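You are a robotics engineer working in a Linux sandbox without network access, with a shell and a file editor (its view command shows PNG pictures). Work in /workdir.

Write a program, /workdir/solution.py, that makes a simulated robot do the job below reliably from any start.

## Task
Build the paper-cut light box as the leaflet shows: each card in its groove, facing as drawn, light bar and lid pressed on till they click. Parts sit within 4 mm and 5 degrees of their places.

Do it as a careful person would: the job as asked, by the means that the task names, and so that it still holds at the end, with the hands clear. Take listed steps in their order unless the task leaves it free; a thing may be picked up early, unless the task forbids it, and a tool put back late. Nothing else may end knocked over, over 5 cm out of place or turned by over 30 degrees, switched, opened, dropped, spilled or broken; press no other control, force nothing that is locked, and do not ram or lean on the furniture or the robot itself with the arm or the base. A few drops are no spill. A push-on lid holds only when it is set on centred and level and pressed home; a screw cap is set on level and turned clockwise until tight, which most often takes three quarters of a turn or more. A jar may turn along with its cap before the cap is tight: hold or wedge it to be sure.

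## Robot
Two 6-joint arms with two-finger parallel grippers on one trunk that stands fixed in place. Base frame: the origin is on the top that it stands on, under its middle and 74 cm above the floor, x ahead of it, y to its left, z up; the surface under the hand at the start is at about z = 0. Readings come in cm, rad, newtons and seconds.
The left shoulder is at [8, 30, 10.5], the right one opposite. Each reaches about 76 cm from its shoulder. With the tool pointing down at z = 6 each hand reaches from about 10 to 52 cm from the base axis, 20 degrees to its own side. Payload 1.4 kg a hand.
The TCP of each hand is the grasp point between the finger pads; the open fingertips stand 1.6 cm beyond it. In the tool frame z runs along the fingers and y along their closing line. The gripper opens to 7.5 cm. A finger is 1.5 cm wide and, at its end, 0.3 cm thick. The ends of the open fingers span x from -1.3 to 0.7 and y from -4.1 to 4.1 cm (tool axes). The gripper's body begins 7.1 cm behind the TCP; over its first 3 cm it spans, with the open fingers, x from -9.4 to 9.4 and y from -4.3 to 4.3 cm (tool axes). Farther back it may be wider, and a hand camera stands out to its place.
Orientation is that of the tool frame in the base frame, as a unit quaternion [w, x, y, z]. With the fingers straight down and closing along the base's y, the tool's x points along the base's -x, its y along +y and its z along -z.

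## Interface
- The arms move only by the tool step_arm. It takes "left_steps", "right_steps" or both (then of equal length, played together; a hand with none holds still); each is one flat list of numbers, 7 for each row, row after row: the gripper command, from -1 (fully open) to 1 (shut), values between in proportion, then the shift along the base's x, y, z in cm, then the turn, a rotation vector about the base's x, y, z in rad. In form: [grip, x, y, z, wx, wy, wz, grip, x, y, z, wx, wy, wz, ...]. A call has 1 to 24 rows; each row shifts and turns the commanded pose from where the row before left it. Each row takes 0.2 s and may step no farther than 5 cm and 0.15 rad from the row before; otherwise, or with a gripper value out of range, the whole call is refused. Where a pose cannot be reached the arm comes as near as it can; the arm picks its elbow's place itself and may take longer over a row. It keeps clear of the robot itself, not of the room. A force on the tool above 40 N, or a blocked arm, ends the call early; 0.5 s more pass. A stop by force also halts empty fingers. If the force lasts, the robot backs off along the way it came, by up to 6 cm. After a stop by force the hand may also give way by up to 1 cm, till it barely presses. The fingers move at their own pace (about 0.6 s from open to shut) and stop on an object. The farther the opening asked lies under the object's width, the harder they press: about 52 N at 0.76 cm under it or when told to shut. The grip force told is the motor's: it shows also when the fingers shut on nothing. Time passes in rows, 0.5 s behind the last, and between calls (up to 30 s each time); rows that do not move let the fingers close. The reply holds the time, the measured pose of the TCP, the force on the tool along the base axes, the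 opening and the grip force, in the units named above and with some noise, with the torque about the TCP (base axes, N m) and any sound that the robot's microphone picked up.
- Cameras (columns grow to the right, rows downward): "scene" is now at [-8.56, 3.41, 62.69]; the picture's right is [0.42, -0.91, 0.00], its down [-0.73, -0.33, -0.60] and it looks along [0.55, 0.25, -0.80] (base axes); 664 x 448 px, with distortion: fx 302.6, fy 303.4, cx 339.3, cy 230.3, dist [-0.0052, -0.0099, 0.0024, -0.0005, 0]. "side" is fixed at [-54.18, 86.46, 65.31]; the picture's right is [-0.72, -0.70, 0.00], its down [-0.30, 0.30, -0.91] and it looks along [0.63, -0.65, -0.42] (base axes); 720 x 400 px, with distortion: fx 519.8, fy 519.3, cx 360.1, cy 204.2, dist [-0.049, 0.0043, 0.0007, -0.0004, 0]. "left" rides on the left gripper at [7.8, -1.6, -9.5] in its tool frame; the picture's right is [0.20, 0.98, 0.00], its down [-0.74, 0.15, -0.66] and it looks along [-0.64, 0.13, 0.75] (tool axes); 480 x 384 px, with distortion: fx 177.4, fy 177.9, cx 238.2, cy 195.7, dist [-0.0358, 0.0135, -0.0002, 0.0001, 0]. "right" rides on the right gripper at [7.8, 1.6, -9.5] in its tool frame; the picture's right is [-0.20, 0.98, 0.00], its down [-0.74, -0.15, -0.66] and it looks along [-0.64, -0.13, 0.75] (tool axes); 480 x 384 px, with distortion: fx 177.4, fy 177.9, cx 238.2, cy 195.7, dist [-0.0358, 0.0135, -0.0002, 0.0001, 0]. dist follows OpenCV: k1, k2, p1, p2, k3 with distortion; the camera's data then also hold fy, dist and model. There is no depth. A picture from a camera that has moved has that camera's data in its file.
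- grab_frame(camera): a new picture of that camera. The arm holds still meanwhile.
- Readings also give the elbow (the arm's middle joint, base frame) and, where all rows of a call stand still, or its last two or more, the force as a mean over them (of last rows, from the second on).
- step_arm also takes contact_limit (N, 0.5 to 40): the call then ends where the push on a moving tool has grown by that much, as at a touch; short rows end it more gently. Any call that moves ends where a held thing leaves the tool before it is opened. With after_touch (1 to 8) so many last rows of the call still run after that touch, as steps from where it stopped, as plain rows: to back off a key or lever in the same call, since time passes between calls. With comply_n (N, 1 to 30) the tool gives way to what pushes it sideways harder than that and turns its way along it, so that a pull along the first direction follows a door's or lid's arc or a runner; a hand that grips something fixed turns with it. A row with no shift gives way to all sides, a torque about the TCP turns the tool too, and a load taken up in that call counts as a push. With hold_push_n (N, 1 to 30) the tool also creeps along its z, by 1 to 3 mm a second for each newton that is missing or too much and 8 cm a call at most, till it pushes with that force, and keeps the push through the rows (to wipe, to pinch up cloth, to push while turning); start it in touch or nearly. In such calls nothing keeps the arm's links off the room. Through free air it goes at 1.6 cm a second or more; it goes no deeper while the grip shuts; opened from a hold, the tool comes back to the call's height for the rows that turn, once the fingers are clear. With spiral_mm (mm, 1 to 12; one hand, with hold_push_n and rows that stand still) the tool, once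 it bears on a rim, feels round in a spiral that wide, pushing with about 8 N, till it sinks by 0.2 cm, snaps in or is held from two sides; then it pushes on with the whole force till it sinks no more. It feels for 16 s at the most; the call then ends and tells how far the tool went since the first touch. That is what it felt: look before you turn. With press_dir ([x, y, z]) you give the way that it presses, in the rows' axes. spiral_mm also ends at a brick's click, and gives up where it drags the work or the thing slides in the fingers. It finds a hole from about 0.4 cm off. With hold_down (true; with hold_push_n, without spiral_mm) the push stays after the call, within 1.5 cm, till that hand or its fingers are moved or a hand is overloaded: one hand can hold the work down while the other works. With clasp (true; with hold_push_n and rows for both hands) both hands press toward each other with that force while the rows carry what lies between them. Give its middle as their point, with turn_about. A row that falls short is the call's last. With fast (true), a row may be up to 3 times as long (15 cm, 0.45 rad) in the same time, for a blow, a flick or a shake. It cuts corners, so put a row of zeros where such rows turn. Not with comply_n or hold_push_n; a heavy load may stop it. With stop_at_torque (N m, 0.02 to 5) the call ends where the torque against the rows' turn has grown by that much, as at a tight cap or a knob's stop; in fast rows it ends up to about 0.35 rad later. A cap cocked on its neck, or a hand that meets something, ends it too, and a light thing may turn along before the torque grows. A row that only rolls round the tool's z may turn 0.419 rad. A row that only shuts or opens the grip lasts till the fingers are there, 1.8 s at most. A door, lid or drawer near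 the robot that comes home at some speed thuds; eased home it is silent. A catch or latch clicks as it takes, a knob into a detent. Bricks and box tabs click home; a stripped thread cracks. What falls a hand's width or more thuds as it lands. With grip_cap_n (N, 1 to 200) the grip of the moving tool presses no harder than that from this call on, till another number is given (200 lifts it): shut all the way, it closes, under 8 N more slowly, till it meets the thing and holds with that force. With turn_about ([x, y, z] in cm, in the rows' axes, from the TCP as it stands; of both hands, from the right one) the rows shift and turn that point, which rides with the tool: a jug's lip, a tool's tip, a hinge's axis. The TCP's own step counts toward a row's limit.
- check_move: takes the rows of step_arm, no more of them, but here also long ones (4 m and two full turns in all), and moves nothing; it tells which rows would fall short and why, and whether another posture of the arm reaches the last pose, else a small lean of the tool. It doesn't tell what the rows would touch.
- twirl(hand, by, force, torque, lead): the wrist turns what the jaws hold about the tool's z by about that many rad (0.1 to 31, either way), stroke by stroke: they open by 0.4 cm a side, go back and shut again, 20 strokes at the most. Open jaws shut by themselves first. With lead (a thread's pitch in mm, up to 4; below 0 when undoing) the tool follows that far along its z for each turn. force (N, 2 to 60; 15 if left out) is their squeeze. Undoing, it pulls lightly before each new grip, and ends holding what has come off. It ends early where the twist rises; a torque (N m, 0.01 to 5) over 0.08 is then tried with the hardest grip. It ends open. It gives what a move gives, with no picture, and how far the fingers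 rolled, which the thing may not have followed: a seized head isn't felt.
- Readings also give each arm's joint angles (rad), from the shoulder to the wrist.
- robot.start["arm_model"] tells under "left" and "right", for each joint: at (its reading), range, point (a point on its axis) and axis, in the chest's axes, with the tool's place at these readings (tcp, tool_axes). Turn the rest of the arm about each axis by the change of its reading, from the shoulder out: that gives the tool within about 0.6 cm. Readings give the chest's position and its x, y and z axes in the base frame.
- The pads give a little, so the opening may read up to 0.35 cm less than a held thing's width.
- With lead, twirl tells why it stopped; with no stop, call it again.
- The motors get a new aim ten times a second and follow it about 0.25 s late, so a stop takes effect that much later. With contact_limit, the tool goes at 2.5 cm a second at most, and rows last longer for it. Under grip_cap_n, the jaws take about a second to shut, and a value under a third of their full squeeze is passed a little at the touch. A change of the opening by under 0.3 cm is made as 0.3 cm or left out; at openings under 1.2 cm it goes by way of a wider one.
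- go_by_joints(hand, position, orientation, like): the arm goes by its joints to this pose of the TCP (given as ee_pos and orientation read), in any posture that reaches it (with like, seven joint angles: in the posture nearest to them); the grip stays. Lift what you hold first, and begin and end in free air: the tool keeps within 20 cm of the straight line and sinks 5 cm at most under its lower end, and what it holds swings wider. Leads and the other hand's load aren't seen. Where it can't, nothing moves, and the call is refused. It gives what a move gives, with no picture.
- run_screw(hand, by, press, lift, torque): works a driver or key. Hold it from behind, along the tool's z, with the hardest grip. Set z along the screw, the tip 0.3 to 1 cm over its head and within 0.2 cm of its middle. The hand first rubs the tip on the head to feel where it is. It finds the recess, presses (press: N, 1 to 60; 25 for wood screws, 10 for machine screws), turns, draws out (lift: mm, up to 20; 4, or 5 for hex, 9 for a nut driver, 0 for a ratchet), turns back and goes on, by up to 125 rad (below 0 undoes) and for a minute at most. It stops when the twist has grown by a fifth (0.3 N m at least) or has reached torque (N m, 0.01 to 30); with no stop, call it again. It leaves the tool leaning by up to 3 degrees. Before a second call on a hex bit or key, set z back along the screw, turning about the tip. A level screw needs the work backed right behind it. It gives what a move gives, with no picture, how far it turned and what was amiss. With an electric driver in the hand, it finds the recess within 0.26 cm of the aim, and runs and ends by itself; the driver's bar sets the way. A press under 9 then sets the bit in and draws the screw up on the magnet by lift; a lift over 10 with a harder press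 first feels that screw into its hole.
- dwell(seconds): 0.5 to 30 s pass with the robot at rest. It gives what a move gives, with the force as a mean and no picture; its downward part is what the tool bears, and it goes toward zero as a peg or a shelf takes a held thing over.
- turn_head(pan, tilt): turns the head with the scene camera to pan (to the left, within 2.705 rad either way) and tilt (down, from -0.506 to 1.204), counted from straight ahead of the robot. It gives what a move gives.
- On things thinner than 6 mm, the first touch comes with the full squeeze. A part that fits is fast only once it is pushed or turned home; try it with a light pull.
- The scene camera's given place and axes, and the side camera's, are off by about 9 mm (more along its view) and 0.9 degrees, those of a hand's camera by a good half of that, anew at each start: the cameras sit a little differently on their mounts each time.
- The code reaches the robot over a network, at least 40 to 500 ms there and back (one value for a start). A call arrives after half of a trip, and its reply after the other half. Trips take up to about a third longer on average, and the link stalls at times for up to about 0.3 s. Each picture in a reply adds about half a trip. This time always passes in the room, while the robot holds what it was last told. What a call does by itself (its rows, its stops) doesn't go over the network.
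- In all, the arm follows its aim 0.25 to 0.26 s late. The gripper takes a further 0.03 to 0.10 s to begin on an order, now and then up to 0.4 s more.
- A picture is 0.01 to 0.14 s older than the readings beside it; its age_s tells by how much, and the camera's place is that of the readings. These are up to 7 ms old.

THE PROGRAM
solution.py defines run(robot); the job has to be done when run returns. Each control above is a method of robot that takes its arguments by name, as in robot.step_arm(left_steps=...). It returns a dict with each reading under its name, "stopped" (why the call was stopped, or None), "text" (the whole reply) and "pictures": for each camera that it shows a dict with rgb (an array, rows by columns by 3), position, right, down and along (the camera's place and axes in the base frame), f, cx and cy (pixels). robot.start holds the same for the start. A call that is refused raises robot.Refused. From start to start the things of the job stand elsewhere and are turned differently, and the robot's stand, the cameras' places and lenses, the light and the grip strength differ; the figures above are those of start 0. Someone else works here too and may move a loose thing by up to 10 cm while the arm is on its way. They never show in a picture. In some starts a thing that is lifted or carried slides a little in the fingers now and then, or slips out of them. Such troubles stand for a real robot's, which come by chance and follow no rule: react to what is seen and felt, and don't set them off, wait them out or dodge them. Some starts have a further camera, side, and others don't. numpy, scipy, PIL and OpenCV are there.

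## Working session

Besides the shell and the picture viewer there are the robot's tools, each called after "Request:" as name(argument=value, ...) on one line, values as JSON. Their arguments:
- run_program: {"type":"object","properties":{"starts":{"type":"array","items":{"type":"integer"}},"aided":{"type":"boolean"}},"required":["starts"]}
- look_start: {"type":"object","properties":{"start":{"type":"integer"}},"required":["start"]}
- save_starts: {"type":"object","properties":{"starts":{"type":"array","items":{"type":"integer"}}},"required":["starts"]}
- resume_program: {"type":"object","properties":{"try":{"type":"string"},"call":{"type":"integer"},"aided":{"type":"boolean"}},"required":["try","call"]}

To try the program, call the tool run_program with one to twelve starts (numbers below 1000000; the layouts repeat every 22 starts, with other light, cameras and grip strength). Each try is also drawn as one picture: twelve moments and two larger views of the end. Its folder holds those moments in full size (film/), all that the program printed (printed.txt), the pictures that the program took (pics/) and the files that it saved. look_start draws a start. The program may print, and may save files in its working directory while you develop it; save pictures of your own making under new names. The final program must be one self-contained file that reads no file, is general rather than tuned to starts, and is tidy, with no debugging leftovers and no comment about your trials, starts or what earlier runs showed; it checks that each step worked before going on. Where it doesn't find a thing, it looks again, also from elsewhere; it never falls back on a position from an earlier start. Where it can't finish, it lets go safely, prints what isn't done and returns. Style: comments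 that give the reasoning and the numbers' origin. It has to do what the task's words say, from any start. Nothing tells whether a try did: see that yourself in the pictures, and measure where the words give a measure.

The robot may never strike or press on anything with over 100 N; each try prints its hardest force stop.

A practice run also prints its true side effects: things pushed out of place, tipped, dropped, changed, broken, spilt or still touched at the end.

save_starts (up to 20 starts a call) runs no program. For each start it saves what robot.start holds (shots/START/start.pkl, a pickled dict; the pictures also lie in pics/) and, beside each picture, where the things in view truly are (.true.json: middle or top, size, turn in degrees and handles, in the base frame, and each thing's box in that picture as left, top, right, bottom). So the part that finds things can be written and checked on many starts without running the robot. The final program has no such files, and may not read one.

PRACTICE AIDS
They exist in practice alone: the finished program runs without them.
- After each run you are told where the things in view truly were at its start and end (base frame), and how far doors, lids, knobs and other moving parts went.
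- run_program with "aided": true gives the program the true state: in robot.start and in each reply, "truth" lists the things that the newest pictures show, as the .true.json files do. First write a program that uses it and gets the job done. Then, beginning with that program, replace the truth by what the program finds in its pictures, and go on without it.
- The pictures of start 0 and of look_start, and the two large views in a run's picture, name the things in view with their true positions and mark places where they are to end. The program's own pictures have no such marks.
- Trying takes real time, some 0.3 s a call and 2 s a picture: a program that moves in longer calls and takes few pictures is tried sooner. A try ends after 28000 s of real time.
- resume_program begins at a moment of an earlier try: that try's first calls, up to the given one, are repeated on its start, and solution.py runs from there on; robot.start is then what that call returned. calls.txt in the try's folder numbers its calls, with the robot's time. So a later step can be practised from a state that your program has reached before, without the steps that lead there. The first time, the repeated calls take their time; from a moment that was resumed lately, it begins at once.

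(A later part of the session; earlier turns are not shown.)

```bash
cd /workdir && cat src/g_job.py; cat tr.py mk.sh x0.py tt.sh ed.py show.py
```

```text
# -------------------------------------------------------------------- the job

PARKED = {hand: hand_pose((37, 30 * side, 23), 0, 28) for hand, side in SIDE.items()}
LOOKOUTS = ((13, 23, -60), (15, 9, 60), (-3, 9, 95), (-1, 33, -50), (-3, 2, -90))     # x, y from the case; yaw


def lower_corners(name, T):
    shape = SHAPES[name]
    return xf(T, corners(shape.low, shape.high)[::2])


class Builder:
    def __init__(self, robot):
        self.robot, self.scene = robot, Scene(robot)
        self.arms, self.belief, self.carrier = self.scene.arms, self.scene.belief, self.scene.carrier

    # Moving.

    def joints(self, hand, T):
        q, room = self.scene.joints_for(hand, T)
        if np.min(room) < 0.015:
            raise Trouble(f'a pose is out of the {hand} arm\'s reach')
        return q

    def travel(self, hand, T):
        """Through free space; the repeated corners keep the arm from cutting them."""
        arm, q = self.arms[hand], self.joints(hand, T)
        if norm(q - arm.q) > 0.04:
            arm.follow(np.repeat(Space(self.scene, hand).route(arm.q, q), 2, 0), pace=0.8)

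    def straight(self, hand, *tools, pace=0.3):
        line = [self.scene.place(hand)]
        for T in tools:
            start, count = line[-1], int(norm(gap(line[-1], T) * LEVER) / 0.6) + 2
            line += [between(start, T, share) for share in np.linspace(0, 1, count + 1)[1:]]
        self.arms[hand].follow(self.joints(hand, np.array(line[1:])), pace)

    def raised(self, hand, T, rise):
        """A pose above this one. Where the wrist is near its limit, the tool
        swings about the fingertips as it rises, in the plane of the fingers."""
        options = np.array([pose(rise * Z) @ T @ pose(FINGERTIP * Z) @ turn(Y, swing) @ pose(-FINGERTIP * Z)
                            for swing in (0, 4, -4, 8, -8, 12, -12, 16, 20)])
        return options[np.minimum(self.scene.joints_for(hand, options)[1], 0.06).argmax()]

    def rise(self, hand, height):
        self.straight(hand, self.raised(hand, self.scene.place(hand), height))

    def tool_for(self, name, goal):
        """The tool pose that puts a held part at a pose in the case's axes."""
        return self.scene.place('case') @ goal @ inv(self.belief[name])

    def carry(self, name, *goals):
        self.straight(self.carrier[name], *[self.tool_for(name, goal) for goal in goals])

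    def hold_camera(self, hand, position, yaw, tilt):
        """Go to a pose to look from, or to the nearest free one."""
        changes = np.array(list(itertools.product((0, 3), (0, 10, 20), (0, -15, 15))))
        options = np.array([hand_pose(position + up * Z, yaw, tilt + more, lean) for up, more, lean in changes])
        q, room = self.scene.joints_for(hand, options)
        free = (room > ROOM) & (Space(self.scene, hand).clearance(q) > 1.5)
        if free.any():
            self.travel(hand, options[free.argmax()])

    def park(self, hand):
        """High over its own side, where the arm hides nothing from the head."""
        self.travel(hand, PARKED[hand])

    # Finding.

    def survey(self):
        scene = self.scene
        for hand, arm in self.arms.items():
            self.straight(hand, pose(3 * Z) @ scene.place(hand) @ turn(Y, -8), pace=0.5)
            arm.follow([self.joints(hand, PARKED[hand])])
        for pan, tilt in ((0.2, 1.0), (0.6, 1.15), (-0.3, 1.1)):
            self.robot.turn_head(pan=pan, tilt=tilt)
            view = scene.picture('scene')
            if scene.search(view, 'case'):
                break
        else:
            raise Trouble('the case was not found')
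        for name in ('lid', *CARDS, 'bar'):
            scene.search(view, name)
        # Two close looks at the case tell how each arm's readings are off.
        for hand, side in SIDE.items():
            for back, yaw in ((12, 50), (3, 90)):
                self.hold_camera(hand, xf(scene.place('case'), (3, back * side, 20)), -yaw * side, 35)
                scene.look(hand, 'case')
            self.park(hand)

    def find(self, name):
        """With the head first, then from above the mat's corners and from behind the case."""
        scene = self.scene

        def spotted(camera):
            view = scene.picture(camera)
            scene.measure(view, 'case')
            return (name in self.carrier and scene.measure(view, name) is not False) or scene.search(view, name)

        for hand in HANDS:
            self.park(hand)
        if spotted('scene'):
            return
        for hand, side in SIDE.items():
            for x, y, yaw in LOOKOUTS:
                self.hold_camera(hand, xf(scene.place('case'), (x, y * side, 16)), yaw * side, 0)
                if spotted(hand):
                    return
            self.park(hand)
        raise Trouble(f'the {name} was not found')

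    # Taking and putting down.

    def resting(self, name):
        """A card wobbles in its rack, and is taken as if upright."""
        return upright(self.scene.place(name)) if name in CARDS else self.scene.place(name)

    def take(self, name, grip):
        scene, hand, arm, how = self.scene, grip.hand, self.arms[grip.hand], HANDLING[name]
        trace('grip', name, grip)

        def goal():
            return self.resting(name) @ turn(Z, grip.flip) @ grip.tool

        def look():
            view = scene.picture(hand)
            if scene.measure(view, name) is False:
                scene.search(view, name)
                raise Trouble(f'the {name} is not where it was')
            scene.measure(view, 'case')
            trace('note', 'grasp miss', gap(scene.place(hand), goal()))

        self.park(OTHER[hand])
        arm.jaws(how.opening)
        self.travel(hand, self.raised(hand, goal(), how.rise))
        look()
        if Space(scene, hand, how.opening, name).clearance(self.joints(hand, goal())[None]) < 0.1:
            raise Trouble(f'seen from near, this grip on the {name} is not free')
        for height, tolerance in ((1.7, 0.3), (0, 0.25)):
            for _ in range(3):
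                self.straight(hand, self.raised(hand, goal(), height) if height else goal())
                look()
                arm.learn(0.4)
                if norm((arm.chain.tool(arm.goal) - arm.chain.tool(arm.q))[:3, 3]) < tolerance:
                    break
        held = pinched(name, scene.relative(name, hand) @ turn(Z, grip.flip))
        arm.jaws(how.width + 0.7)
        arm.jaws(0)
        trace('note', 'opening', arm.opening)
        self.belief.set(name, held, spread(0.2, 1.5) if name == 'lid' else spread((0.08, 0.2, 0.2), (2, 1.2, 1.2)))
        self.carrier[name] = hand
        self.rise(hand, how.rise)
        self.watch(name, 3)

    def holds(self, name):
        """Whether a part is still between the fingers; the pads take up half of a card's thickness."""
        hand = self.carrier.get(name)
        if hand in HANDS and self.arms[hand].opening < 0.2 * HANDLING[name].width:
            del self.carrier[name]
        return self.carrier.get(name) in HANDS

    def watch(self, name, slide=1.0):
        """Look at a held part and the case; gives the part's pose in the case's axes."""
        if not self.holds(name):
            raise Trouble(f'the {name} is not in the fingers')
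        scene, hand = self.scene, self.carrier[name]
        self.belief.loosen(name, slide * spread((0.005, 0.04, 0.04), (0.3, 0.08, 0.08)))
        self.belief.loosen('case', ON_MAT * 0.02)
        if scene.look(hand, 'case', name)[name] is False:
            self.belief.loosen(name, slide_of(name))
            if not scene.look(hand, name)[name]:
                raise Trouble(f'the {name} cannot be made out in the fingers')
        scene.look('scene', 'case', name)
        if name == 'lid':
            scene.look(OTHER[hand], name, 'case')
        trace('held', name)
        return scene.relative(name, 'case')

    def let_go(self, name, place, carrier):
        hand = self.carrier[name]
        self.arms[hand].jaws(HANDLING[name].width + 1.1)
        self.belief.set(name, place, spread((0.05, 0.1, 0.6), (1.5, 0.3, 0.2)) if carrier else ON_MAT / 2)
        self.carrier[name] = carrier
        self.rise(hand, 3.5)
        self.belief.loosen('case', ON_MAT * 0.05)
        return [self.scene.look(camera, 'case', name)[name] for camera in (hand, 'scene')]

    def put_aside(self, name):
        """Lay the bar or the lid on the mat behind the case, where it can be gripped best."""
        scene, hand, spots = self.scene, self.carrier[name], []
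        space = Space(scene, hand, HANDLING[name].opening, name)
        for x, y, yaw in itertools.product((14, 16.3), (-20, -8, 0, 6), (0, -20, 20, 180, 160, -160)):
            spot = pose((x, y, 0)) @ turn(Z, yaw)
            place = scene.place('case') @ spot
            q, room = scene.joints_for(hand, self.tool_for(name, spot))
            if (room > 0.1 and space.clearance(q[None]) > 0.8
                    and least_distance((place @ SHAPES[name].boxes)[None], space.fixed) > 0.5):
                grip = choose_grip(scene, name, place)
                spots.append((grip.worth if grip else -99, spot))
        if not spots:
            raise Trouble(f'there is no free place for the {name}')
        spot = max(spots, key=lambda pair: pair[0])[1]
        trace('note', 'aside', gap(np.eye(4), spot), len(spots))
        self.travel(hand, self.raised(hand, self.tool_for(name, spot), 2.5))
        self.line_up(name, pose(0.8 * Z) @ spot, (0.6, 0.6, 0.35))
        self.carry(name, spot)
        self.let_go(name, scene.place('case') @ spot, None)

    def fetch(self, name):
        """Take a part so that it can be fitted; out of a tight place, in two goes."""
        self.find(name)
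        grip = choose_grip(self.scene, name, self.resting(name))
        if grip is None and name not in CARDS:
            grip = choose_grip(self.scene, name, self.resting(name), any_hold=True)
            if grip:
                self.take(name, grip)
                self.put_aside(name)
                grip = choose_grip(self.scene, name, self.resting(name))
        if grip is None:
            raise Trouble(f'no hand can get at the {name}')
        self.take(name, grip)

    # Fitting.

    def line_up(self, name, goal, tolerance, rock=False):
        """Bring a held part to a pose and correct it until the cameras see it there."""
        arm, too_high = self.arms[self.carrier[name]], 0
        for count in range(7):
            if rock and count:
                arm.settle(self.joints(arm.hand, self.tool_for(name, goal)))
            else:
                self.carry(name, goal)
            miss = lower_corners(name, self.watch(name)) - lower_corners(name, goal)
            trace('note', 'line up', np.abs(miss).max(0), 'bias', arm.bias)
            if (np.abs(miss) < np.multiply(tolerance, 1 + count / 12)).all():
                return
            # A part that stays high has landed on something; that says nothing about the arm.
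            if rock or miss[:, 2].max() < 0.5:
                arm.learn(0.5 if rock and count else 0.3)
            elif (too_high := too_high + 1) == 2:
                break
        raise Trouble(f'the {name} stays {np.abs(miss).max():.1f} cm off its way')

    def lead_in(self, name):
        hand = self.carrier[name]
        hover, *stations = way_in(name, SIDE[hand])
        self.travel(hand, self.raised(hand, self.tool_for(name, hover), 0.8))
        if name == 'lid':
            # The lid hides the case from the hand that holds it, so the other hand looks from the side.
            self.hold_camera(OTHER[hand], xf(self.scene.place('case'), (2, -17 * SIDE[hand], 17)), 80 * SIDE[hand], 45)
        self.watch(name, 3)
        self.line_up(name, hover, (0.1, 0.1, 0.3) if name == 'lid' else (0.1, 0.17, 0.3), rock=True)
        if name != 'lid':
            dipped, at_wall, entered, _ = stations
            self.carry(name, dipped)
            self.line_up(name, at_wall, (0.16, 0.16, 0.3))
            self.line_up(name, entered, (0.3, 0.35, 0.45))

    def press_home(self, name):
        """Press straight down, harder each time, until it clicks. Catches take up to 25 N,
        the reading holds up to 9 N of friction besides, and at 40 N the robot stops."""
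        hand, arm = self.carrier[name], self.arms[self.carrier[name]]

        def clicked():
            return 'snap' in arm.heard or 'click' in arm.heard

        arm.heard = ''
        self.line_up(name, SEATS[name], (0.35, 0.35, 0.45))
        q, force = self.joints(hand, self.tool_for(name, SEATS[name])), 6
        while not clicked() and arm.force[2] < 34 and force < 55:
            force += 4
            arm.push(q, self.belief[name][:3, 3], -force * Z)
            trace('note', 'press', force, arm.force)
        arm.push(q, np.zeros(3), np.zeros(3))
        if not clicked():
            raise Trouble(f'the {name} did not click')

    def fit(self, name):
        if not self.holds(name):
            self.fetch(name)
        self.lead_in(name)
        if name in CARDS:
            # The fingers stop just over the rim, as there is no room for them to open
            # between cards. The card slides the last 1.6 cm down its grooves.
            self.line_up(name, way_in(name, 1)[-1], (0.3, 0.35, 0.5))
            tip = xf(SEATS[name] @ inv(self.belief[name]), FINGERTIP * Z)
            self.line_up(name, pose((RIM + 0.3 - tip[2]) * Z) @ SEATS[name], (0.4, 0.4, 0.5))
        else:
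            self.press_home(name)
        seen = self.let_go(name, SEATS[name], 'case')
        trace('note', 'SEATED ' + name, seen, gap(SEATS[name], self.belief[name]))

    def back_off(self, name):
        """Draw straight up from wherever a step has failed."""
        scene, hand = self.scene, self.carrier.get(name)
        if self.holds(name):
            low = lower_corners(name, scene.relative(name, 'case'))
            if (np.abs(low.mean(0))[:2] < (CASE_X, CASE_Y)).all():
                self.rise(hand, max(RIM + 0.8 - low[:, 2].min(), 0))
            return
        for hand, arm in self.arms.items():
            if arm.grip == 1:
                arm.jaws(HANDLING[name].opening)
            if Space(scene, hand).clearance(arm.q[None]) < 1.5:
                self.rise(hand, 3)

    def install(self, name):
        for tries_left in range(5, -1, -1):
            try:
                return self.fit(name)
            except Trouble as trouble:
                trace('note', 'TROUBLE', trouble)
                self.back_off(name)
                if not tries_left:
                    raise
                print(f'Trying again, as {trouble}.')


def run(robot):
    builder, to_do = Builder(robot), list(SEATS)
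    try:
        builder.survey()
        while to_do:
            builder.install(to_do[0])
            to_do.pop(0)
        print('The light box is built.')
    except (Trouble, robot.Refused) as trouble:
        print(f'Not fitted: {", ".join(to_do)}, as {trouble}.')
    for hand in HANDS:
        builder.park(hand)

import pickle, traceback, time
np.set_printoptions(precision=2,suppress=True,linewidth=200)
def tw(t): return np.r_[t[:3],np.degrees(t[3:])]
class TR: log=open('trace.txt','w'); ims={}; B=None; n=0; calls=0; clock=0; rec=[]
def say(*a): print('[%d %.0fs]'%(TR.calls,TR.clock),*a,file=TR.log,flush=True)
class Spy:
    def __init__(s,r): s.r=r; s.start=r.start; s.Refused=r.Refused
    def __getattr__(s,k):
        def f(**kw):
            TR.calls+=1; r=getattr(s.r,k)(**kw); TR.clock=r.get('clock',TR.clock)
            TR.rec.append((k,kw,{a:({c:{x:y for x,y in p.items() if x!='rgb'} for c,p in b.items()} if a=='pictures' else b) for a,b in r.items()}))
            if k!='grab_frame':
                ex=[l for l in r['text'].split('\n') if l and not l.startswith(('clock','left_','right_','chest','head')) and 'joints allow' not in l]
                if ex: say('!!',ex)
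            return r
        return f
def trace(k,*a):
    S=TR.B.scene if TR.B else None
    if k=='fit':
        v,n,f,e,moved=a; say('  fit',v.camera,n,'%.2f'%f.support,len(f.worth),tw(gap(e,f.M)),'MOVED' if moved else '')
        TR.ims.setdefault('%03d_%s'%(TR.calls,v.camera),[]).append((n,f.outline.uv.astype(np.float32),f.worth.astype(np.float16),f.M))
    elif k=='candidate':
        n,T,sc,f=a
        if sc>.55: say('  cand',n,T[:2,3],'%.2f %.2f'%(sc,f.support if f else 0))
    elif k=='held':
        n=a[0]; T=S.relative(n,'case'); c=lower_corners(n,T); C=S.place('case'); d=S.belief.doubt(lambda s:S.relative(n,'case',s))
        say('held',n,'ends',(c[0]+c[2])/2-[SEATS[n][0,3],0,RIM],(c[1]+c[3])/2-[SEATS[n][0,3],0,RIM],'rot',np.degrees(rotvec(T[:3,:3])),'sd',tw(np.sqrt(np.diag(d))),'case',tw(gap(np.eye(4),C)),'F',S.arms[S.carrier[n]].force,S.arms[S.carrier[n]].opening)
    elif k=='grip':
        n,g=a
        if g is None: say('grip',n,None); return
        T=g.tool; say('== grip',n,'%s yaw %d tilt %d y %.1f lean %d worth %.1f'%(g.hand,np.degrees(np.arctan2(-T[0,1],T[1,1])),np.degrees(np.arctan2(-T[2,0],-T[2,2])),xf(T,[0,0,1.65])[1],round(np.degrees(np.arcsin(T[2,1]))),g.worth),'room',S.arms[g.hand].chain.room(g.q),'offs',np.degrees(S.belief[g.hand+' joints']))
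    else: say(*[tw(x) if getattr(x,'shape',0)==(6,) else x for x in a])
def traced(job):
    def run(robot):
        init=Builder.__init__
        def hook(s,r): init(s,r); TR.B=s
        Builder.__init__=hook; t=time.process_time()
        try: job(Spy(robot))
        except Exception: say(traceback.format_exc()); print(traceback.format_exc()[-300:])
        finally: say('cpu',time.process_time()-t); pickle.dump((TR.ims,TR.rec,robot.start),open('trace.pkl','wb'))
    return run
#!/bin/sh
cat src/[a-y]_*.py tr.py $1 > solution.py
run=traced(run)
#!/bin/sh
# short trace
grep -v "  fit\|cand\|File \"\|~~\|^    " runs/$1/trace.txt | sed 's/ sd \[[^]]*\]//; s/ case \[[^]]*\]//; s/  */ /g; s/ offs.*//; s/ bias.*//; s/ room .*//' | cut -c1-${2:-170}
def sub(f,a,b):
    f='/workdir/src/'+f if '/' not in f else f
    s=open(f).read(); assert s.count(a)==1,(f,a,s.count(a)); open(f,'w').write(s.replace(a,b))
def span(f,a,z,b):
    """replace from a up to (not including) z"""
    f='/workdir/src/'+f if '/' not in f else f
    s=open(f).read(); assert s.count(a)==1,(f,a,s.count(a)); i=s.index(a); j=s.index(z,i+1) if z else len(s); open(f,'w').write(s[:i]+b+s[j:])
import sys,pickle,cv2,numpy as np,glob
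# usage: show.py rundir cols scale call numbers...   (crops round the fits)
d=sys.argv[1]; cols=int(sys.argv[2]); size=int(sys.argv[3]); out=[]
for k in sys.argv[4:]:
    raw=k.endswith('r'); full=k.endswith('f'); k=k.rstrip('rf')
    d,k=('%s_start%s'%(sys.argv[1],k.split(':')[0]),k.split(':')[1]) if ':' in k else (d,k); ims,rec,_=pickle.load(open(f'runs/{d}/trace.pkl','rb'))
    files=sorted([f for f in glob.glob(f'runs/{d}/pics/*.png') if '/000_' not in f],key=lambda f:int(f.split('/')[-1].split('_')[0]))
    f=files[sum(r[0]=='grab_frame' for r in rec[:int(k)])-1]; key='%03d_'%int(k)+f.split('_')[-1][:-4]; im=cv2.imread(f); F=ims.get(key,[])
    lo,hi=np.zeros(2),np.array(im.shape[1::-1])
    if F and not full: P=np.vstack([x[1] for x in F]); lo,hi=np.maximum(P.min(0)-15,0),np.minimum(P.max(0)+15,hi)
    lo,hi=lo.astype(int),hi.astype(int); sc=size/(hi-lo).max(); im=cv2.resize(im[lo[1]:hi[1],lo[0]:hi[0]],None,fx=sc,fy=sc,interpolation=cv2.INTER_CUBIC)
    im=(255*(im/255.)**.8).astype(np.uint8)
    if not raw:
        for n,uv,w,M in F:
            for u,x in zip(uv,w): cv2.circle(im,tuple(((u-lo+.5)*sc*16-8).astype(int)),12,((0,255,0) if n=='case' else (0,255,255)) if x>.35 else (0,0,255),-1,cv2.LINE_AA,4)
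    if key[-4:] in('left','ight'): im=im[::-1,::-1].copy()
    cv2.putText(im,d[9:]+':'+key,(4,14),0,.5,(255,0,255),1); out.append(im)
H=max(i.shape[0] for i in out);W=max(i.shape[1] for i in out); M=np.zeros((-(-len(out)//cols)*H,cols*W,3),np.uint8)
for k,i in enumerate(out): M[k//cols*H:k//cols*H+i.shape[0],k%cols*W:k%cols*W+i.shape[1]]=i
cv2.imwrite('v/a.png',M)
```

```bash
cd /workdir && grep -n "TROUBLE\|!!" runs/016_start9/trace.txt | cut -c1-250; ./tt.sh 016_start9 | grep -n -B22 -A25 "left the tool" | head -90
```

```text
55:[30 93s] !! ['stopped in row 8 (left hand): the held thing left the tool; the commanded pose is now the measured one']
56:[30 93s] TROUBLE the left arm was stopped: stopped in row 8 (left hand): the held thing left the tool; the commanded pose is now the measured one
150:[103 237s] !! ['heard: snap']
615:[416 718s] !! ['heard: snap']
1-[17 65s] == grip bar left yaw 85 tilt 0 y 2.0 lean 0 worth 11.8
2-[20 74s] grasp miss [-0.74 0.55 3.19 -0.92 -0.66 0.31]
3-[22 77s] grasp miss [-0.02 -0.14 1.67 0.36 -0.31 0.08]
4-[24 79s] grasp miss [-0.11 -0.02 0.09 0.21 -0.16 -0.36]
5-[26 83s] opening 1.53
6-[29 86s] held bar ends [-10.35 20.8 -7.69] [-9.07 34.64 -7.68] rot [ 0.01 -0.98 -5.31] F [-0.4 0.7 -5.9] 1.53
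7-[29 86s] aside [ 14. 0. 0. 0. 0. -20.] 13
8:[30 93s] !! ['stopped in row 8 (left hand): the held thing left the tool; the commanded pose is now the measured one']
9:[30 93s] TROUBLE the left arm was stopped: stopped in row 8 (left hand): the held thing left the tool; the commanded pose is now the measured one
10-[42 132s] == grip bar left yaw 85 tilt 18 y -2.0 lean 0 worth 12.2
11-[45 144s] grasp miss [ 0.65 -0.19 2.88 -0.12 -0.23 -0.13]
12-[47 146s] grasp miss [ 0.64 -0.02 1.63 -0.23 0.09 0.02]
13-[49 148s] grasp miss [-0.01 -0.07 0.01 -0.22 0.12 0.09]
14-[51 152s] opening 1.5
15-[54 155s] held bar ends [-8.12 31.64 -8.36] [-2.67 44.42 -7.88] rot [ 1.89 -0.75 -23.11] F [-0.9 1. -6. ] 1.5
16-[54 155s] aside [ 14. 0. 0. 0. 0. -20.] 9
17-[59 169s] held bar ends [ 7.32 -6.6 -10.5 ] [ 12.15 6.44 -10.52] rot [ 0.08 0.81 -20.31] F [-0.2 -1.4 4. ] 1.5
18-[59 169s] line up [0.4 0.1 0.73]
19-[62 172s] held bar ends [ 7.72 -6.34 -9.88] [12.46 6.72 -9.78] rot [ 0.42 0.18 -19.93] F [-1.8 0.2 -5.3] 1.5
20-[62 172s] line up [0.02 0.19 0.08]
21-[67 180s] == grip bar left yaw -90 tilt 14 y 0.0 lean 0 worth 11.5
22-[70 186s] grasp miss [ 1.12 -0.1 3.01 0.34 -0.02 0.21]
23-[72 188s] grasp miss [ 0.5 -0.06 1.68 0.13 -0.1 0.16]
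24-[74 191s] grasp miss [-0.12 -0.03 -0.05 0.18 -0.16 -0.01]
25-[76 195s] opening 1.5
26-[79 198s] held bar ends [12.23 6.63 -7.75] [ 7.67 -6.5 -7.74] rot [ -1.18 0.29 160.83] F [-0.3 0.4 -5. ] 1.5
27-[83 207s] held bar ends [-0.21 -6.71 2.64] [-0.11 7.12 1.31] rot [-5.49 -3.79 -0.23] F [ 5.1 -2.7 2.4] 1.5
28-[86 210s] held bar ends [-0.29 -7.14 2.11] [-0.12 6.69 0.7 ] rot [-5.83 -3.79 -0.51] F [1. 1.8 2.9] 1.5
29-[86 210s] line up [0.19 0.14 0.04]
30-[89 217s] held bar ends [-0.11 -7.15 2.02] [-0.01 6.69 0.75] rot [-5.28 -3.84 -0.26] F [-0.2 -0.2 -1.5] 1.5
31-[89 217s] line up [0.01 0.15 0.13]
32-[93 222s] held bar ends [ 0.03 -6.78 0.61] [ 0.1 7.05 -0.76] rot [-5.66 -2.46 -0.16] F [ 0.4 -2.4 3.3] 1.5
33-[93 222s] line up [0.1 0.03 0.14]
34-[96 225s] held bar ends [-0.07 -6.85 -1.03] [-0.06 7.05 -1.44] rot [-1.69 -1.32 -0.04] F [-5.2 4.1 -4.9] 1.5
```

```bash
cd /workdir && for s in 0 1 3 4 6 9 11 12; do echo == $s; grep "SEATED\|MOVED\|cpu" runs/016_start$s/trace.txt | sed 's/  */ /g' | cut -c1-130; done
```

```text
== 0
[64 136s] SEATED bar [True, True] [ 0.02 -0.03 -0.01 -0.29 -0.03 0.15]
[101 182s] SEATED sky [True, True] [ 0.01 -0. 0.14 -0.12 0.03 0.01]
[150 249s] SEATED hill [True, True] [ 0.02 -0.07 -0.03 0.23 0.05 -0.13]
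[187 294s] SEATED fir [True, True] [-0.01 -0.06 0. 0.45 -0.03 0.02]
[230 353s] SEATED tree [True, True] [-0.02 -0.03 0.04 -0.29 -0.02 0.01]
[270 399s] SEATED owl [True, True] [ 0.01 -0.02 -0.02 0.08 -0.04 -0.07]
[310 448s] SEATED grass [True, True] [-0.01 -0.02 0.05 -0.06 -0.11 0.02]
[353 503s] SEATED mount [True, True] [-0.02 -0. 0.19 0.03 0.14 -0.01]
[389 549s] SEATED lid [True, True] [-0. -0. 0.05 -0.15 -0.19 0.07]
[391 557s] cpu 92.741394325
== 1
[83 180s] SEATED bar [True, True] [-0. -0.01 0.02 -0.17 -0.03 0.05]
[120 238s] SEATED sky [True, True] [-0.01 0. 0.07 -0.44 0.01 0.05]
[160 303s] SEATED hill [True, True] [ 0.03 0.03 -0. -0.29 0.05 0.11]
[200 369s] SEATED fir [True, True] [ 0.01 0.05 -0.04 -0.35 0.01 0.07]
[237 428s] SEATED tree [True, True] [-0.01 -0.01 0.03 -0.23 -0. 0.02]
[277 493s] SEATED owl [True, True] [ 0.01 -0.05 -0.02 0.98 0.04 0.07]
[320 565s] SEATED grass [True, True] [ 0.03 -0. -0.03 -0.53 -0.04 0.06]
[357 624s] SEATED mount [True, True] [-0.01 -0. 0.1 -0.22 0.15 0.01]
[398 691s] SEATED lid [True, True] [-0.01 0.01 -0. -0.03 -0.04 0.02]
[400 701s] cpu 87.904075429
== 3
[92 188s] SEATED bar [True, True] [ 0. -0.03 0.01 -0.18 0.01 -0.07]
[129 239s] SEATED sky [True, True] [ 0.01 -0. 0.16 -0.21 0.01 0.02]
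[172 302s] SEATED hill [True, True] [ 0.02 -0.06 0.02 0.28 0.01 -0.14]
[253 428s] SEATED fir [True, True] [-0.01 0.01 0.01 -0.36 -0.03 -0.02]
[296 491s] SEATED tree [True, True] [-0.03 -0.07 0.05 0.17 0. 0.04]
[334 542s] SEATED owl [True, True] [ 0.04 -0.04 0.03 0.24 0.03 -0.02]
[375 601s] SEATED grass [True, True] [ 0.01 0.03 0.1 -0.42 -0.09 0.08]
[417 656s] SEATED mount [True, True] [-0.02 0. 0.22 -0.64 0.1 0.04]
[463 722s] SEATED lid [True, True] [-0.02 -0.01 0.03 -0.01 -0.1 -0.01]
[465 731s] cpu 106.897932299
== 4
[72 144s] SEATED bar [True, True] [-0.01 -0.02 0.02 -0.19 0.05 0.02]
[111 190s] SEATED sky [True, True] [ 0.03 -0. 0.09 -0.49 0.04 0.06]
[148 234s] fit right hill 0.57 126 [ 0.04 -0.45 0.57 1.31 1.97 0.72] MOVED
[192 281s] SEATED hill [True, True] [-0. 0.02 0.02 -0.22 0.01 -0.01]
[229 326s] SEATED fir [True, True] [ 0.02 -0.02 -0.02 0.22 0.01 -0. ]
[289 399s] SEATED tree [True, True] [ 0.01 -0.06 0.17 -0.57 0.01 0.06]
[329 443s] SEATED owl [True, True] [ 0.02 -0. -0.02 -0.32 0.04 -0.05]
[371 495s] SEATED grass [True, True] [ 0.05 0.02 -0.06 -0.5 0.04 -0.02]
[415 550s] SEATED mount [True, True] [ 0. 0. 0.16 -0.08 0.22 -0. ]
[455 601s] SEATED lid [True, True] [-0.02 0.01 0.01 0.02 -0.14 0.02]
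[457 609s] cpu 102.587802672
== 6
[60 123s] SEATED bar [True, True] [ 0. -0.03 0. -0.22 -0.02 -0.09]
[106 179s] SEATED sky [True, True] [-0. 0. 0.05 -0.11 -0.02 0.02]
[148 226s] SEATED hill [True, True] [ 0.02 -0.02 0.01 0.34 0.07 0.05]
[188 277s] SEATED fir [True, True] [ 0.02 -0.02 -0.04 0.21 0.01 -0.01]
[225 322s] SEATED tree [True, True] [-0.02 -0.01 0.02 -0.5 0.03 0.04]
[268 373s] SEATED owl [True, True] [ 0.01 0. -0.06 0.02 0.1 -0.02]
[305 416s] SEATED grass [True, True] [ 0.01 0.01 -0.07 -0.16 0.11 -0.02]
[351 475s] SEATED mount [True, True] [-0. -0. 0.09 0.14 0.2 0.01]
[392 528s] SEATED lid [True, True] [-0. 0. -0.05 -0.02 -0.11 -0.03]
[394 537s] cpu 88.2806336
== 9
[108 244s] SEATED bar [True, True] [ 0. 0. 0.04 -0.2 0.05 -0.09]
[145 300s] SEATED sky [True, True] [ 0.01 -0. 0.08 -0.2 0.02 0.03]
[182 357s] SEATED hill [True, True] [ 0.03 0.03 -0.02 0.12 0.08 0.09]
[221 416s] SEATED fir [True, True] [ 0.03 0.06 -0.06 -0.54 -0. 0.13]
[258 473s] SEATED tree [True, True] [-0.01 -0.02 0.03 -0.18 0.01 0.05]
[295 530s] SEATED owl [True, True] [ 0.02 -0.01 -0.03 -0.06 0.05 0.08]
[332 586s] SEATED grass [True, True] [ 0.03 0.01 -0.05 -0.21 -0. 0.06]
[369 642s] SEATED mount [True, True] [ 0.01 -0. 0.09 -0.17 0.26 0.01]
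[421 724s] SEATED lid [True, True] [ 0.01 -0.02 -0. -0.09 -0.12 -0. ]
[423 734s] cpu 104.918364274
== 11
[90 202s] SEATED bar [True, True] [ 0.01 -0.06 -0.02 -0.33 0.05 -0.05]
[127 253s] SEATED sky [True, True] [ 0.01 0. 0.12 -0.12 -0.02 0.03]
[167 311s] SEATED hill [True, True] [ 0.03 0.02 0. -0.21 -0.01 0.1 ]
[204 362s] SEATED fir [True, True] [ 0.04 -0.05 -0.14 0.35 0.25 0.24]
[241 416s] SEATED tree [True, True] [ 0.01 -0.04 0.06 -0.4 0.04 0.09]
[292 482s] SEATED owl [True, True] [ 0.01 -0.03 0.02 -0.14 -0.03 0.13]
[329 534s] SEATED grass [True, True] [ 0.05 -0.01 0.01 0.05 0.02 0.02]
[372 594s] SEATED mount [True, True] [-0.02 -0. 0.19 0.05 0.04 -0. ]
[419 663s] SEATED lid [True, True] [-0.01 -0.02 -0.01 0.01 -0.17 -0.08]
[421 673s] cpu 106.523698649
== 12
[54 115s] SEATED bar [True, True] [-0. -0.02 0.01 0.15 0.05 0.01]
[114 189s] SEATED sky [True, True] [ 0.05 -0. 0.08 -0.22 0.06 0.06]
[157 249s] SEATED hill [True, True] [ 0.05 0.02 -0.05 0.12 0.07 0.2 ]
[204 313s] SEATED fir [True, True] [ 0.03 0.03 -0.09 -0.31 0.05 0.12]
[256 384s] SEATED tree [True, True] [ 0. -0.03 0.01 -0.42 0.04 0.07]
[293 432s] SEATED owl [True, True] [ 0.02 -0.06 -0.01 0.98 -0.13 0.02]
[347 498s] SEATED grass [True, True] [ 0.07 -0.06 -0.01 0.45 0.03 0.15]
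[386 548s] SEATED mount [True, True] [ 0.02 -0. 0.1 -0.05 0.35 0.03]
[435 616s] SEATED lid [True, True] [-0. -0. 0.02 -0.12 -0.13 0.01]
[437 625s] cpu 94.56928434400001
```

```bash
cd /workdir && ./tt.sh 016_start3 | grep -A48 "grip fir" | cut -c1-150; ls runs/016_start9 runs/016_start9/film; cat runs/016_start9/printed.txt
```

```text
[174 308s] == grip fir right yaw 90 tilt 24 y -1.0 lean 0 worth 11.3
[177 315s] grasp miss [ 1.88 0.19 3.91 -0.68 0.72 0.32]
[179 318s] grasp miss [ 1.63 -0.04 2.9 -0.14 0.52 0.55]
[181 320s] grasp miss [ 1.46 0.01 2.93 -0.25 0.28 0. ]
[183 323s] grasp miss [ 1.22 0.06 2.74 -0.15 -0.13 0.33]
[185 326s] grasp miss [ 0.39 0. 0.96 -0.06 -0.18 -0.18]
[187 328s] grasp miss [ 0.29 0.05 0.71 0.08 0.08 -0.31]
[189 330s] grasp miss [ 0.39 -0. 0.62 0.2 0.11 0.37]
[191 333s] opening 0.06
[194 336s] held fir ends [ 3.49 -27.7 -7.35] [ 3.4 -13.7 -7.45] rot [-0.39 0.41 0.34] F [-7.1 -3.3 -5.4] 0.06
[197 342s] held fir ends [-0.02 -5.99 3.5 ] [-0.26 7.87 5.47] rot [ 8.12 -5.34 0.61] F [-2.3 -4.2 -4.7] 0.06
[198 344s] !! ['right hand out of reach, approached as far as the arm can: row 3 (row 3: joint 4 at its end (1 is at the shoulder); short by 1.1 cm an
[198 344s] TROUBLE the right arm was stopped: it fell short
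[202 349s] held fir ends [-0.49 -6.81 1.53] [-0.6 7.09 3.24] rot [ 7.03 -3.19 0.25] F [ -5.2 -10.8 -10.5] 0.06
[205 352s] held fir ends [-0.37 -6.56 0.05] [-0.47 7.37 1.47] rot [ 5.86 -2.77 0.27] F [3.3 4.2 6.2] 0.06
[205 352s] line up [0.37 0.19 0.69]
[208 358s] held fir ends [-0.33 -6.76 0.58] [-0.3 7.14 2.21] rot [ 6.67 -3.18 -0.33] F [-0.2 1.1 0. ] 0.06
[208 358s] line up [0.33 0.03 0.12]
[211 364s] held fir ends [-0.14 -6.86 0.16] [-0.14 7.06 1.58] rot [ 5.82 -3.34 -0.19] F [0.5 0.5 0.2] 0.06
[211 364s] line up [0.14 0.11 0.58]
[214 370s] held fir ends [-0.11 -7.06 0.01] [-0.13 6.88 1.28] rot [ 5.24 -3.38 -0.07] F [1.3 1.3 1.3] 0.06
[214 370s] line up [0.11 0.31 0.88]
[217 376s] held fir ends [-0.05 -7.01 -0.04] [-0.11 6.94 1.24] rot [ 5.24 -3.49 0.07] F [-0.3 -1.6 -2.4] 0.06
[217 376s] line up [0.05 0.26 0.92]
[220 382s] held fir ends [-0.06 -6.99 -0.21] [-0.13 6.95 1.01] rot [ 4.98 -3.55 0.12] F [3. 4.5 4.4] 0.06
[220 382s] line up [0.06 0.25 1.15]
[223 388s] held fir ends [ 0.03 -6.85 0.15] [-0.07 7.08 1.54] rot [ 5.69 -3.91 0.21] F [3.3 4.6 3.7] 0.06
[223 388s] line up [0.04 0.1 0.62]
[223 388s] TROUBLE the fir stays 0.6 cm off its way
[227 392s] held fir ends [-0.14 -6.98 1.3 ] [-0.15 6.95 2.69] rot [ 5.7 -3.97 -0.16] F [ -4.2 -10.9 -10.5] 0.06
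[230 395s] held fir ends [-0.1 -6.78 0.23] [-0.26 7.16 1.6 ] rot [ 5.62 -3.76 0.46] F [ 5.9 11.1 10. ] 0.06
[230 395s] line up [0.15 0.03 0.56]
[233 401s] held fir ends [-0.16 -6.74 0.44] [-0.23 7.18 1.9 ] rot [ 5.98 -3.84 0.09] F [0.2 0.3 0.3] 0.06
[233 401s] line up [0.16 0.01 0.26]
[236 407s] held fir ends [-0.07 -6.79 0.52] [-0.2 7.13 1.95] rot [ 5.88 -4.03 0.33] F [2.1 1.6 0.4] 0.06
[236 407s] line up [0.1 0.04 0.21]
[240 411s] held fir ends [ 0.03 -7.05 -1.03] [-0.03 6.88 0.4 ] rot [ 5.85 -2.04 0.12] F [3.1 7.2 4. ] 0.06
[240 411s] line up [0.03 0.02 0.17]
[243 415s] held fir ends [-0.02 -7.09 -1.78] [-0.01 6.9 -1.2 ] rot [ 2.4 -1.11 -0.06] F [ -6.1 -11.7 -9.7] 0.06
[243 415s] line up [0.02 0.02 0.08]
[246 418s] held fir ends [ 0.05 -6.98 -3.85] [ 0.07 7.02 -3.74] rot [ 0.44 -0.26 -0.1 ] F [1.5 0.4 3.7] 0.06
[246 418s] line up [0.07 0.02 0.26]
[249 423s] held fir ends [-0.02 -7.07 -9.26] [-0.02 6.93 -9.21] rot [ 0.19 -0.08 -0.02] F [ 6.8 10.6 5.2] 0.06
[249 423s] line up [0.02 0.07 0.06]
[253 428s] SEATED fir [True, True] [-0.01 0.01 0.01 -0.36 -0.03 -0.02]
[255 434s] == grip tree left yaw -90 tilt 21 y -3.5 lean 0 worth 10.0
[259 442s] grasp miss [ 0.88 -0.11 2.88 0.51 -19.3 -0.13]
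[261 445s] grasp miss [ 0.66 -0.12 1.93 0.71 -7.83 0. ]
[263 447s] grasp miss [ 0.74 -0.2 1.68 0.07 -7.9 -0.72]
runs/016_start9:
calls.txt
film
film.png
pics
printed.txt
solution.py
trace.pkl
trace.txt

runs/016_start9/film:
00_0s.png
01_223s.png
02_341s.png
03_441s.png
04_505s.png
05_531s.png
06_580s.png
07_621s.png
08_637s.png
09_684s.png
10_702s.png
11_734s.png
Trying again, as the left arm was stopped: stopped in row 8 (left hand): the held thing left the tool; the commanded pose is now the measured one.
The light box is built.
```

```bash
cd /workdir && ./tt.sh 016_start4 | grep -A46 "grip hill" | cut -c1-150; ./tt.sh 016_start4 | grep -B10 -A3 "TROUBLE the tree" | cut -c1-150
```

```text
[113 194s] == grip hill right yaw 90 tilt 24 y -1.5 lean 0 worth 11.3
[116 201s] grasp miss [ 1.07 0.34 2.54 -0.93 -0.02 0.31]
[118 202s] grasp miss [ 0.65 -0.15 1.45 0.17 -0.36 0.05]
[120 204s] grasp miss [ 0.07 0.03 0.16 0.16 0.1 -0.03]
[122 207s] opening 0.12
[125 209s] held hill ends [ -2.84 -27.52 -7.72] [ -2.45 -13.53 -7.85] rot [-0.57 -1.82 -1.58] F [-5.4 -2.9 -5.3] 0.1
[128 214s] held hill ends [-0.43 -6.55 1.09] [-0.5 7.39 2.44] rot [ 5.55 -3.44 0.11] F [-4.1 -8.5 -7.5] 0.1
[131 216s] held hill ends [-0.22 -6.94 0.62] [-0.27 7. 1.91] rot [ 5.27 -3.69 0.06] F [ 7.2 10.2 8.7] 0.1
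[131 216s] line up [0.22 0.19 0.25]
[134 221s] held hill ends [ 0.09 -6.57 0.88] [-0.01 7.34 2.45] rot [ 6.45 -4.14 0.19] F [-0.8 0.8 -0.8] 0.1
[134 221s] line up [0.09 0.18 0.29]
[138 225s] held hill ends [-0.09 -7. -0.94] [-0.15 6.92 0.53] rot [ 6.05 -1.61 0.19] F [ 4.2 10. 6.5] 0.1
[138 225s] line up [0.1 0.06 0.04]
[141 228s] held hill ends [-0.15 -6.94 -0.68] [-0.14 7.02 0.27] rot [ 3.86 -1.05 -0.08] F [ -5.4 -12.1 -5.8] 0.1
[141 228s] line up [0.15 0.13 1.48]
[144 230s] held hill ends [-0.08 -7.01 -1.33] [ 0.03 6.97 -0.67] rot [ 2.68 -0.89 -0.46] F [-4.3 -6.5 -3.1] 0.1
[144 230s] line up [0.08 0.06 0.54]
[144 230s] TROUBLE the hill stays 0.5 cm off its way
[149 234s] held hill ends [ 0.25 -6.69 1.21] [-0.12 7.26 2.42] rot [ 5. -2.07 1.44] F [ 2.2 3.4 -0.9] 0.1
[152 237s] held hill ends [-0.05 -6.98 0.65] [-0.15 6.95 2.06] rot [ 5.81 -3.81 0.2 ] F [7.1 9.1 7.6] 0.1
[152 237s] line up [0.05 0.23 0.1 ]
[155 243s] held hill ends [-0.01 -7.02 0.55] [-0.07 6.91 1.94] rot [ 5.7 -3.97 0.02] F [ 0. -1.2 -1.6] 0.1
[155 243s] line up [0.04 0.27 0.22]
[158 248s] held hill ends [ 0.06 -6.66 0.78] [-0.08 7.25 2.35] rot [ 6.46 -4.07 0.34] F [-0.7 -0.8 -1.2] 0.1
[158 248s] line up [0.06 0.09 0.19]
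[162 252s] held hill ends [ 0.06 -6.92 -1. ] [-0.09 7. 0.52] rot [ 6.25 -2.12 0.48] F [3. 7.9 5.2] 0.1
[162 252s] line up [0.06 0.15 0.1 ]
[165 255s] held hill ends [ 0.05 -6.83 -1.14] [ 0.03 7.15 -0.34] rot [ 3.27 -1.25 0.07] F [ -5.4 -12.5 -7.3] 0.1
[165 255s] line up [0.05 0.24 0.87]
[168 257s] held hill ends [ 0.01 -6.87 -1.09] [ 0.05 7.11 -0.36] rot [ 2.95 -1.12 -0.19] F [ -5.7 -11.9 -6.6] 0.1
[168 257s] line up [0.06 0.2 0.85]
[168 257s] TROUBLE the hill stays 0.8 cm off its way
[172 261s] held hill ends [-0.1 -6.74 1.45] [-0.25 7.19 2.85] rot [ 5.79 -3.87 0.41] F [ 0.5 -0.8 -5.4] 0.1
[175 264s] held hill ends [ 0. -6.81 0.56] [-0.12 7.12 1.94] rot [ 5.65 -4.1 0.32] F [ 5.7 11.1 8.3] 0.1
[175 264s] line up [0.02 0.06 0.22]
[179 267s] held hill ends [ 0.05 -6.99 -0.94] [-0.08 6.92 0.56] rot [ 6.18 -2.28 0.44] F [ 5.5 10.7 8.2] 0.1
[179 267s] line up [0.05 0.07 0.04]
[182 270s] held hill ends [ 0.06 -6.92 -1.63] [ 0.07 7.07 -1.08] rot [ 2.26 -0.95 -0.07] F [ -6. -11.5 -8.8] 0.1
[182 270s] line up [0.08 0.15 0.13]
[185 273s] held hill ends [ 0.06 -7.09 -4.05] [ 0.07 6.91 -4.16] rot [-0.46 -0.05 -0.04] F [ 0.4 -1.6 3.2] 0.1
[185 273s] line up [0.07 0.09 0.16]
[188 276s] held hill ends [-0.04 -6.96 -8.52] [-0.02 7.04 -8.47] rot [ 0.2 -0.03 -0.08] F [ 7.2 10.8 4. ] 0.1
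[188 276s] line up [0.04 0.04 0.09]
[192 281s] SEATED hill [True, True] [-0. 0.02 0.02 -0.22 0.01 -0.01]
[194 286s] == grip fir right yaw 90 tilt 24 y -0.5 lean 0 worth 11.4
[197 293s] grasp miss [ 1.24 0.14 2.34 0.37 0.13 -0.04]
[199 295s] grasp miss [0.78 0.02 1.57 0.08 0.02 0.35]
[243 347s] held tree ends [-0.37 14.1 -8.05] [-0.23 28.08 -7.26] rot [ 3.2 -0.03 -0.57] F [-3.4 2.8 -4.8] 0.12
[246 353s] held tree ends [-0.31 -7.09 2.84] [-0.29 6.84 1.44] rot [-5.74 -3.73 0.08] F [-2. 4.7 -5.7] 0.12
[249 356s] held tree ends [-0.33 -7.2 2.14] [-0.19 6.73 0.76] rot [-5.7 -3.86 -0.41] F [ 1.7 -4.1 5.5] 0.12
[249 356s] line up [0.23 0.03 0.06]
[252 361s] held tree ends [-0.15 -7.06 2.25] [-0.08 6.87 0.8 ] rot [-5.95 -4.03 -0.1 ] F [ 0.2 -0.9 -0.5] 0.12
[252 361s] line up [0.08 0.12 0.1 ]
[256 364s] held tree ends [-0.08 -6.93 1.19] [-0.12 6.98 -0.37] rot [-6.38 -2.29 0.32] F [-1.1 -3.6 10.1] 0.12
[256 364s] line up [0.12 0.08 0.63]
[259 366s] held tree ends [-0.08 -6.9 1.16] [-0.14 7.02 -0.34] rot [-6.12 -2.23 0.36] F [ 0.4 -3.1 8.8] 0.12
[259 366s] line up [0.14 0.04 0.59]
[259 366s] TROUBLE the tree stays 0.6 cm off its way
[263 370s] held tree ends [-0.1 -7.15 3.04] [-0.15 6.79 1.74] rot [-5.31 -3.93 0.37] F [ 3.4 0.2 -2.4] 0.12
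[266 372s] held tree ends [-0.29 -7.1 2.37] [-0.14 6.83 0.93] rot [-5.9 -3.95 -0.41] F [ 1.9 -4.1 4.2] 0.12
[266 372s] line up [0.19 0.08 0.23]
```

```bash
cd /workdir && ./tt.sh 016_start11 | grep -B10 -A3 "TROUBLE" | cut -c1-150; ./tt.sh 016_start12 | grep -B10 -A3 "TROUBLE" | cut -c1-150
```

```text
[250 433s] grasp miss [ 0.04 -0.03 0.06 -0. -0.01 0. ]
[252 436s] opening 0.11
[255 439s] held owl ends [ -3.34 -27.51 -8.34] [ -3.31 -13.51 -8.36] rot [-0.1 -0.09 -0.13] F [-3.4 7.8 -4.6] 0.11
[258 444s] held owl ends [-0.09 -7.18 2.95] [-0.04 6.73 1.46] rot [-6.14 -4.03 0. ] F [ 2.6 -4.8 4.6] 0.11
[261 447s] held owl ends [-0.09 -7.1 1.98] [-0.04 6.82 0.49] rot [-6.13 -3.83 0.01] F [ 2.7 -1.7 5.2] 0.11
[261 447s] line up [0.04 0.08 0.21]
[265 452s] held owl ends [ 0.04 -6.97 1.47] [-0.17 6.94 -0.11] rot [-6.5 -2.73 0.99] F [-2.7 -1.2 12.7] 0.11
[265 452s] line up [0.17 0.12 0.91]
[268 454s] held owl ends [ 0.09 -6.97 1.52] [-0.17 6.93 -0.12] rot [-6.7 -2.55 1.21] F [-1.7 -2.7 14.3] 0.11
[268 454s] line up [0.17 0.13 0.96]
[268 454s] TROUBLE the owl stays 1.0 cm off its way
[272 459s] held owl ends [-0.14 -7.09 2.87] [-0.13 6.84 1.54] rot [-5.48 -3.91 0.15] F [-0.3 3. -6.6] 0.11
[275 462s] held owl ends [-0.14 -7.18 1.93] [-0.06 6.75 0.51] rot [-5.83 -3.89 -0.13] F [ 2. -3.5 4.7] 0.11
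[275 462s] line up [0.06 0.01 0.23]
[63 131s] grasp miss [-0.04 0.04 0.02 0.01 0.03 0.05]
[65 134s] opening 0.1
[68 137s] held sky ends [10.22 13.43 -8.28] [10.34 27.42 -8.2 ] rot [ 0.32 -0.57 -0.5 ] F [-2.2 -2.1 -4.1] 0.1
[71 141s] held sky ends [-0.12 -6.38 2.4 ] [-0.1 7.58 1.29] rot [-4.55 -3.8 0.06] F [5.5 0.6 3.4] 0.1
[74 144s] held sky ends [-0.13 -7.09 2.07] [-0.07 6.84 0.61] rot [-5.99 -3.71 -0.04] F [5.4 0.2 5.8] 0.1
[74 144s] line up [0.07 0.09 0.09]
[78 148s] held sky ends [-0.12 -6.94 1.39] [-0.23 6.97 -0.2 ] rot [-6.49 -2.77 0.61] F [-1.8 -2. 11.1] 0.1
[78 148s] line up [0.23 0.09 0.83]
[81 150s] held sky ends [-0.08 -6.93 1.44] [-0.24 6.97 -0.2 ] rot [-6.69 -2.59 0.78] F [-2.4 -2. 12. ] 0.1
[81 150s] line up [0.24 0.09 0.88]
[81 150s] TROUBLE the sky stays 0.9 cm off its way
[85 154s] held sky ends [ 0.01 -7.03 2.79] [0.08 6.9 1.47] rot [-5.43 -4.33 -0.09] F [-3.4 2. -5.6] 0.1
[88 157s] held sky ends [-0.24 -7.1 2.02] [-0.17 6.82 0.56] rot [-5.97 -3.85 -0.12] F [ 3.9 -3.3 5.6] 0.1
[88 157s] line up [0.17 0.07 0.14]
--
[302 448s] grasp miss [-0.06 0.24 -0. -0.03 -0.29 0. ]
[304 452s] opening 0.1
[307 454s] held grass ends [11.85 13.5 -7.93] [11.93 27.5 -7.79] rot [ 0.56 -0.38 -0.32] F [-1.7 0.4 -5.3] 0.1
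[310 459s] held grass ends [ 0.02 -6.84 2.61] [0.12 7.1 1.38] rot [-5.03 -3.63 -0.22] F [ 5. -0.8 5.3] 0.1
[313 462s] held grass ends [-0.06 -7.1 2.08] [-0.02 6.83 0.7 ] rot [-5.65 -3.62 -0.01] F [ 4.7 -0.5 5.8] 0.1
[313 462s] line up [0.04 0.08 0.08]
[317 465s] held grass ends [-0.02 -6.95 1.36] [-0.25 6.95 -0.25] rot [-6.58 -2.08 1.05] F [-1.7 -1.7 12. ] 0.1
[317 465s] line up [0.25 0.11 0.79]
[320 468s] held grass ends [-0.06 -6.95 1.34] [-0.26 6.96 -0.24] rot [-6.45 -1.97 0.95] F [-1.9 -3.3 13.2] 0.1
[320 468s] line up [0.26 0.1 0.77]
[320 468s] TROUBLE the grass stays 0.8 cm off its way
[324 472s] held grass ends [-0.04 -7.12 2.55] [0.04 6.82 1.29] rot [-5.17 -4.08 -0.14] F [ 2.5 1.4 -4.8] 0.1
[327 474s] held grass ends [-0.29 -7.19 2.03] [-0.14 6.74 0.62] rot [-5.79 -3.62 -0.44] F [ 1.4 -4.2 5.6] 0.1
[327 474s] line up [0.19 0.02 0.13]
```

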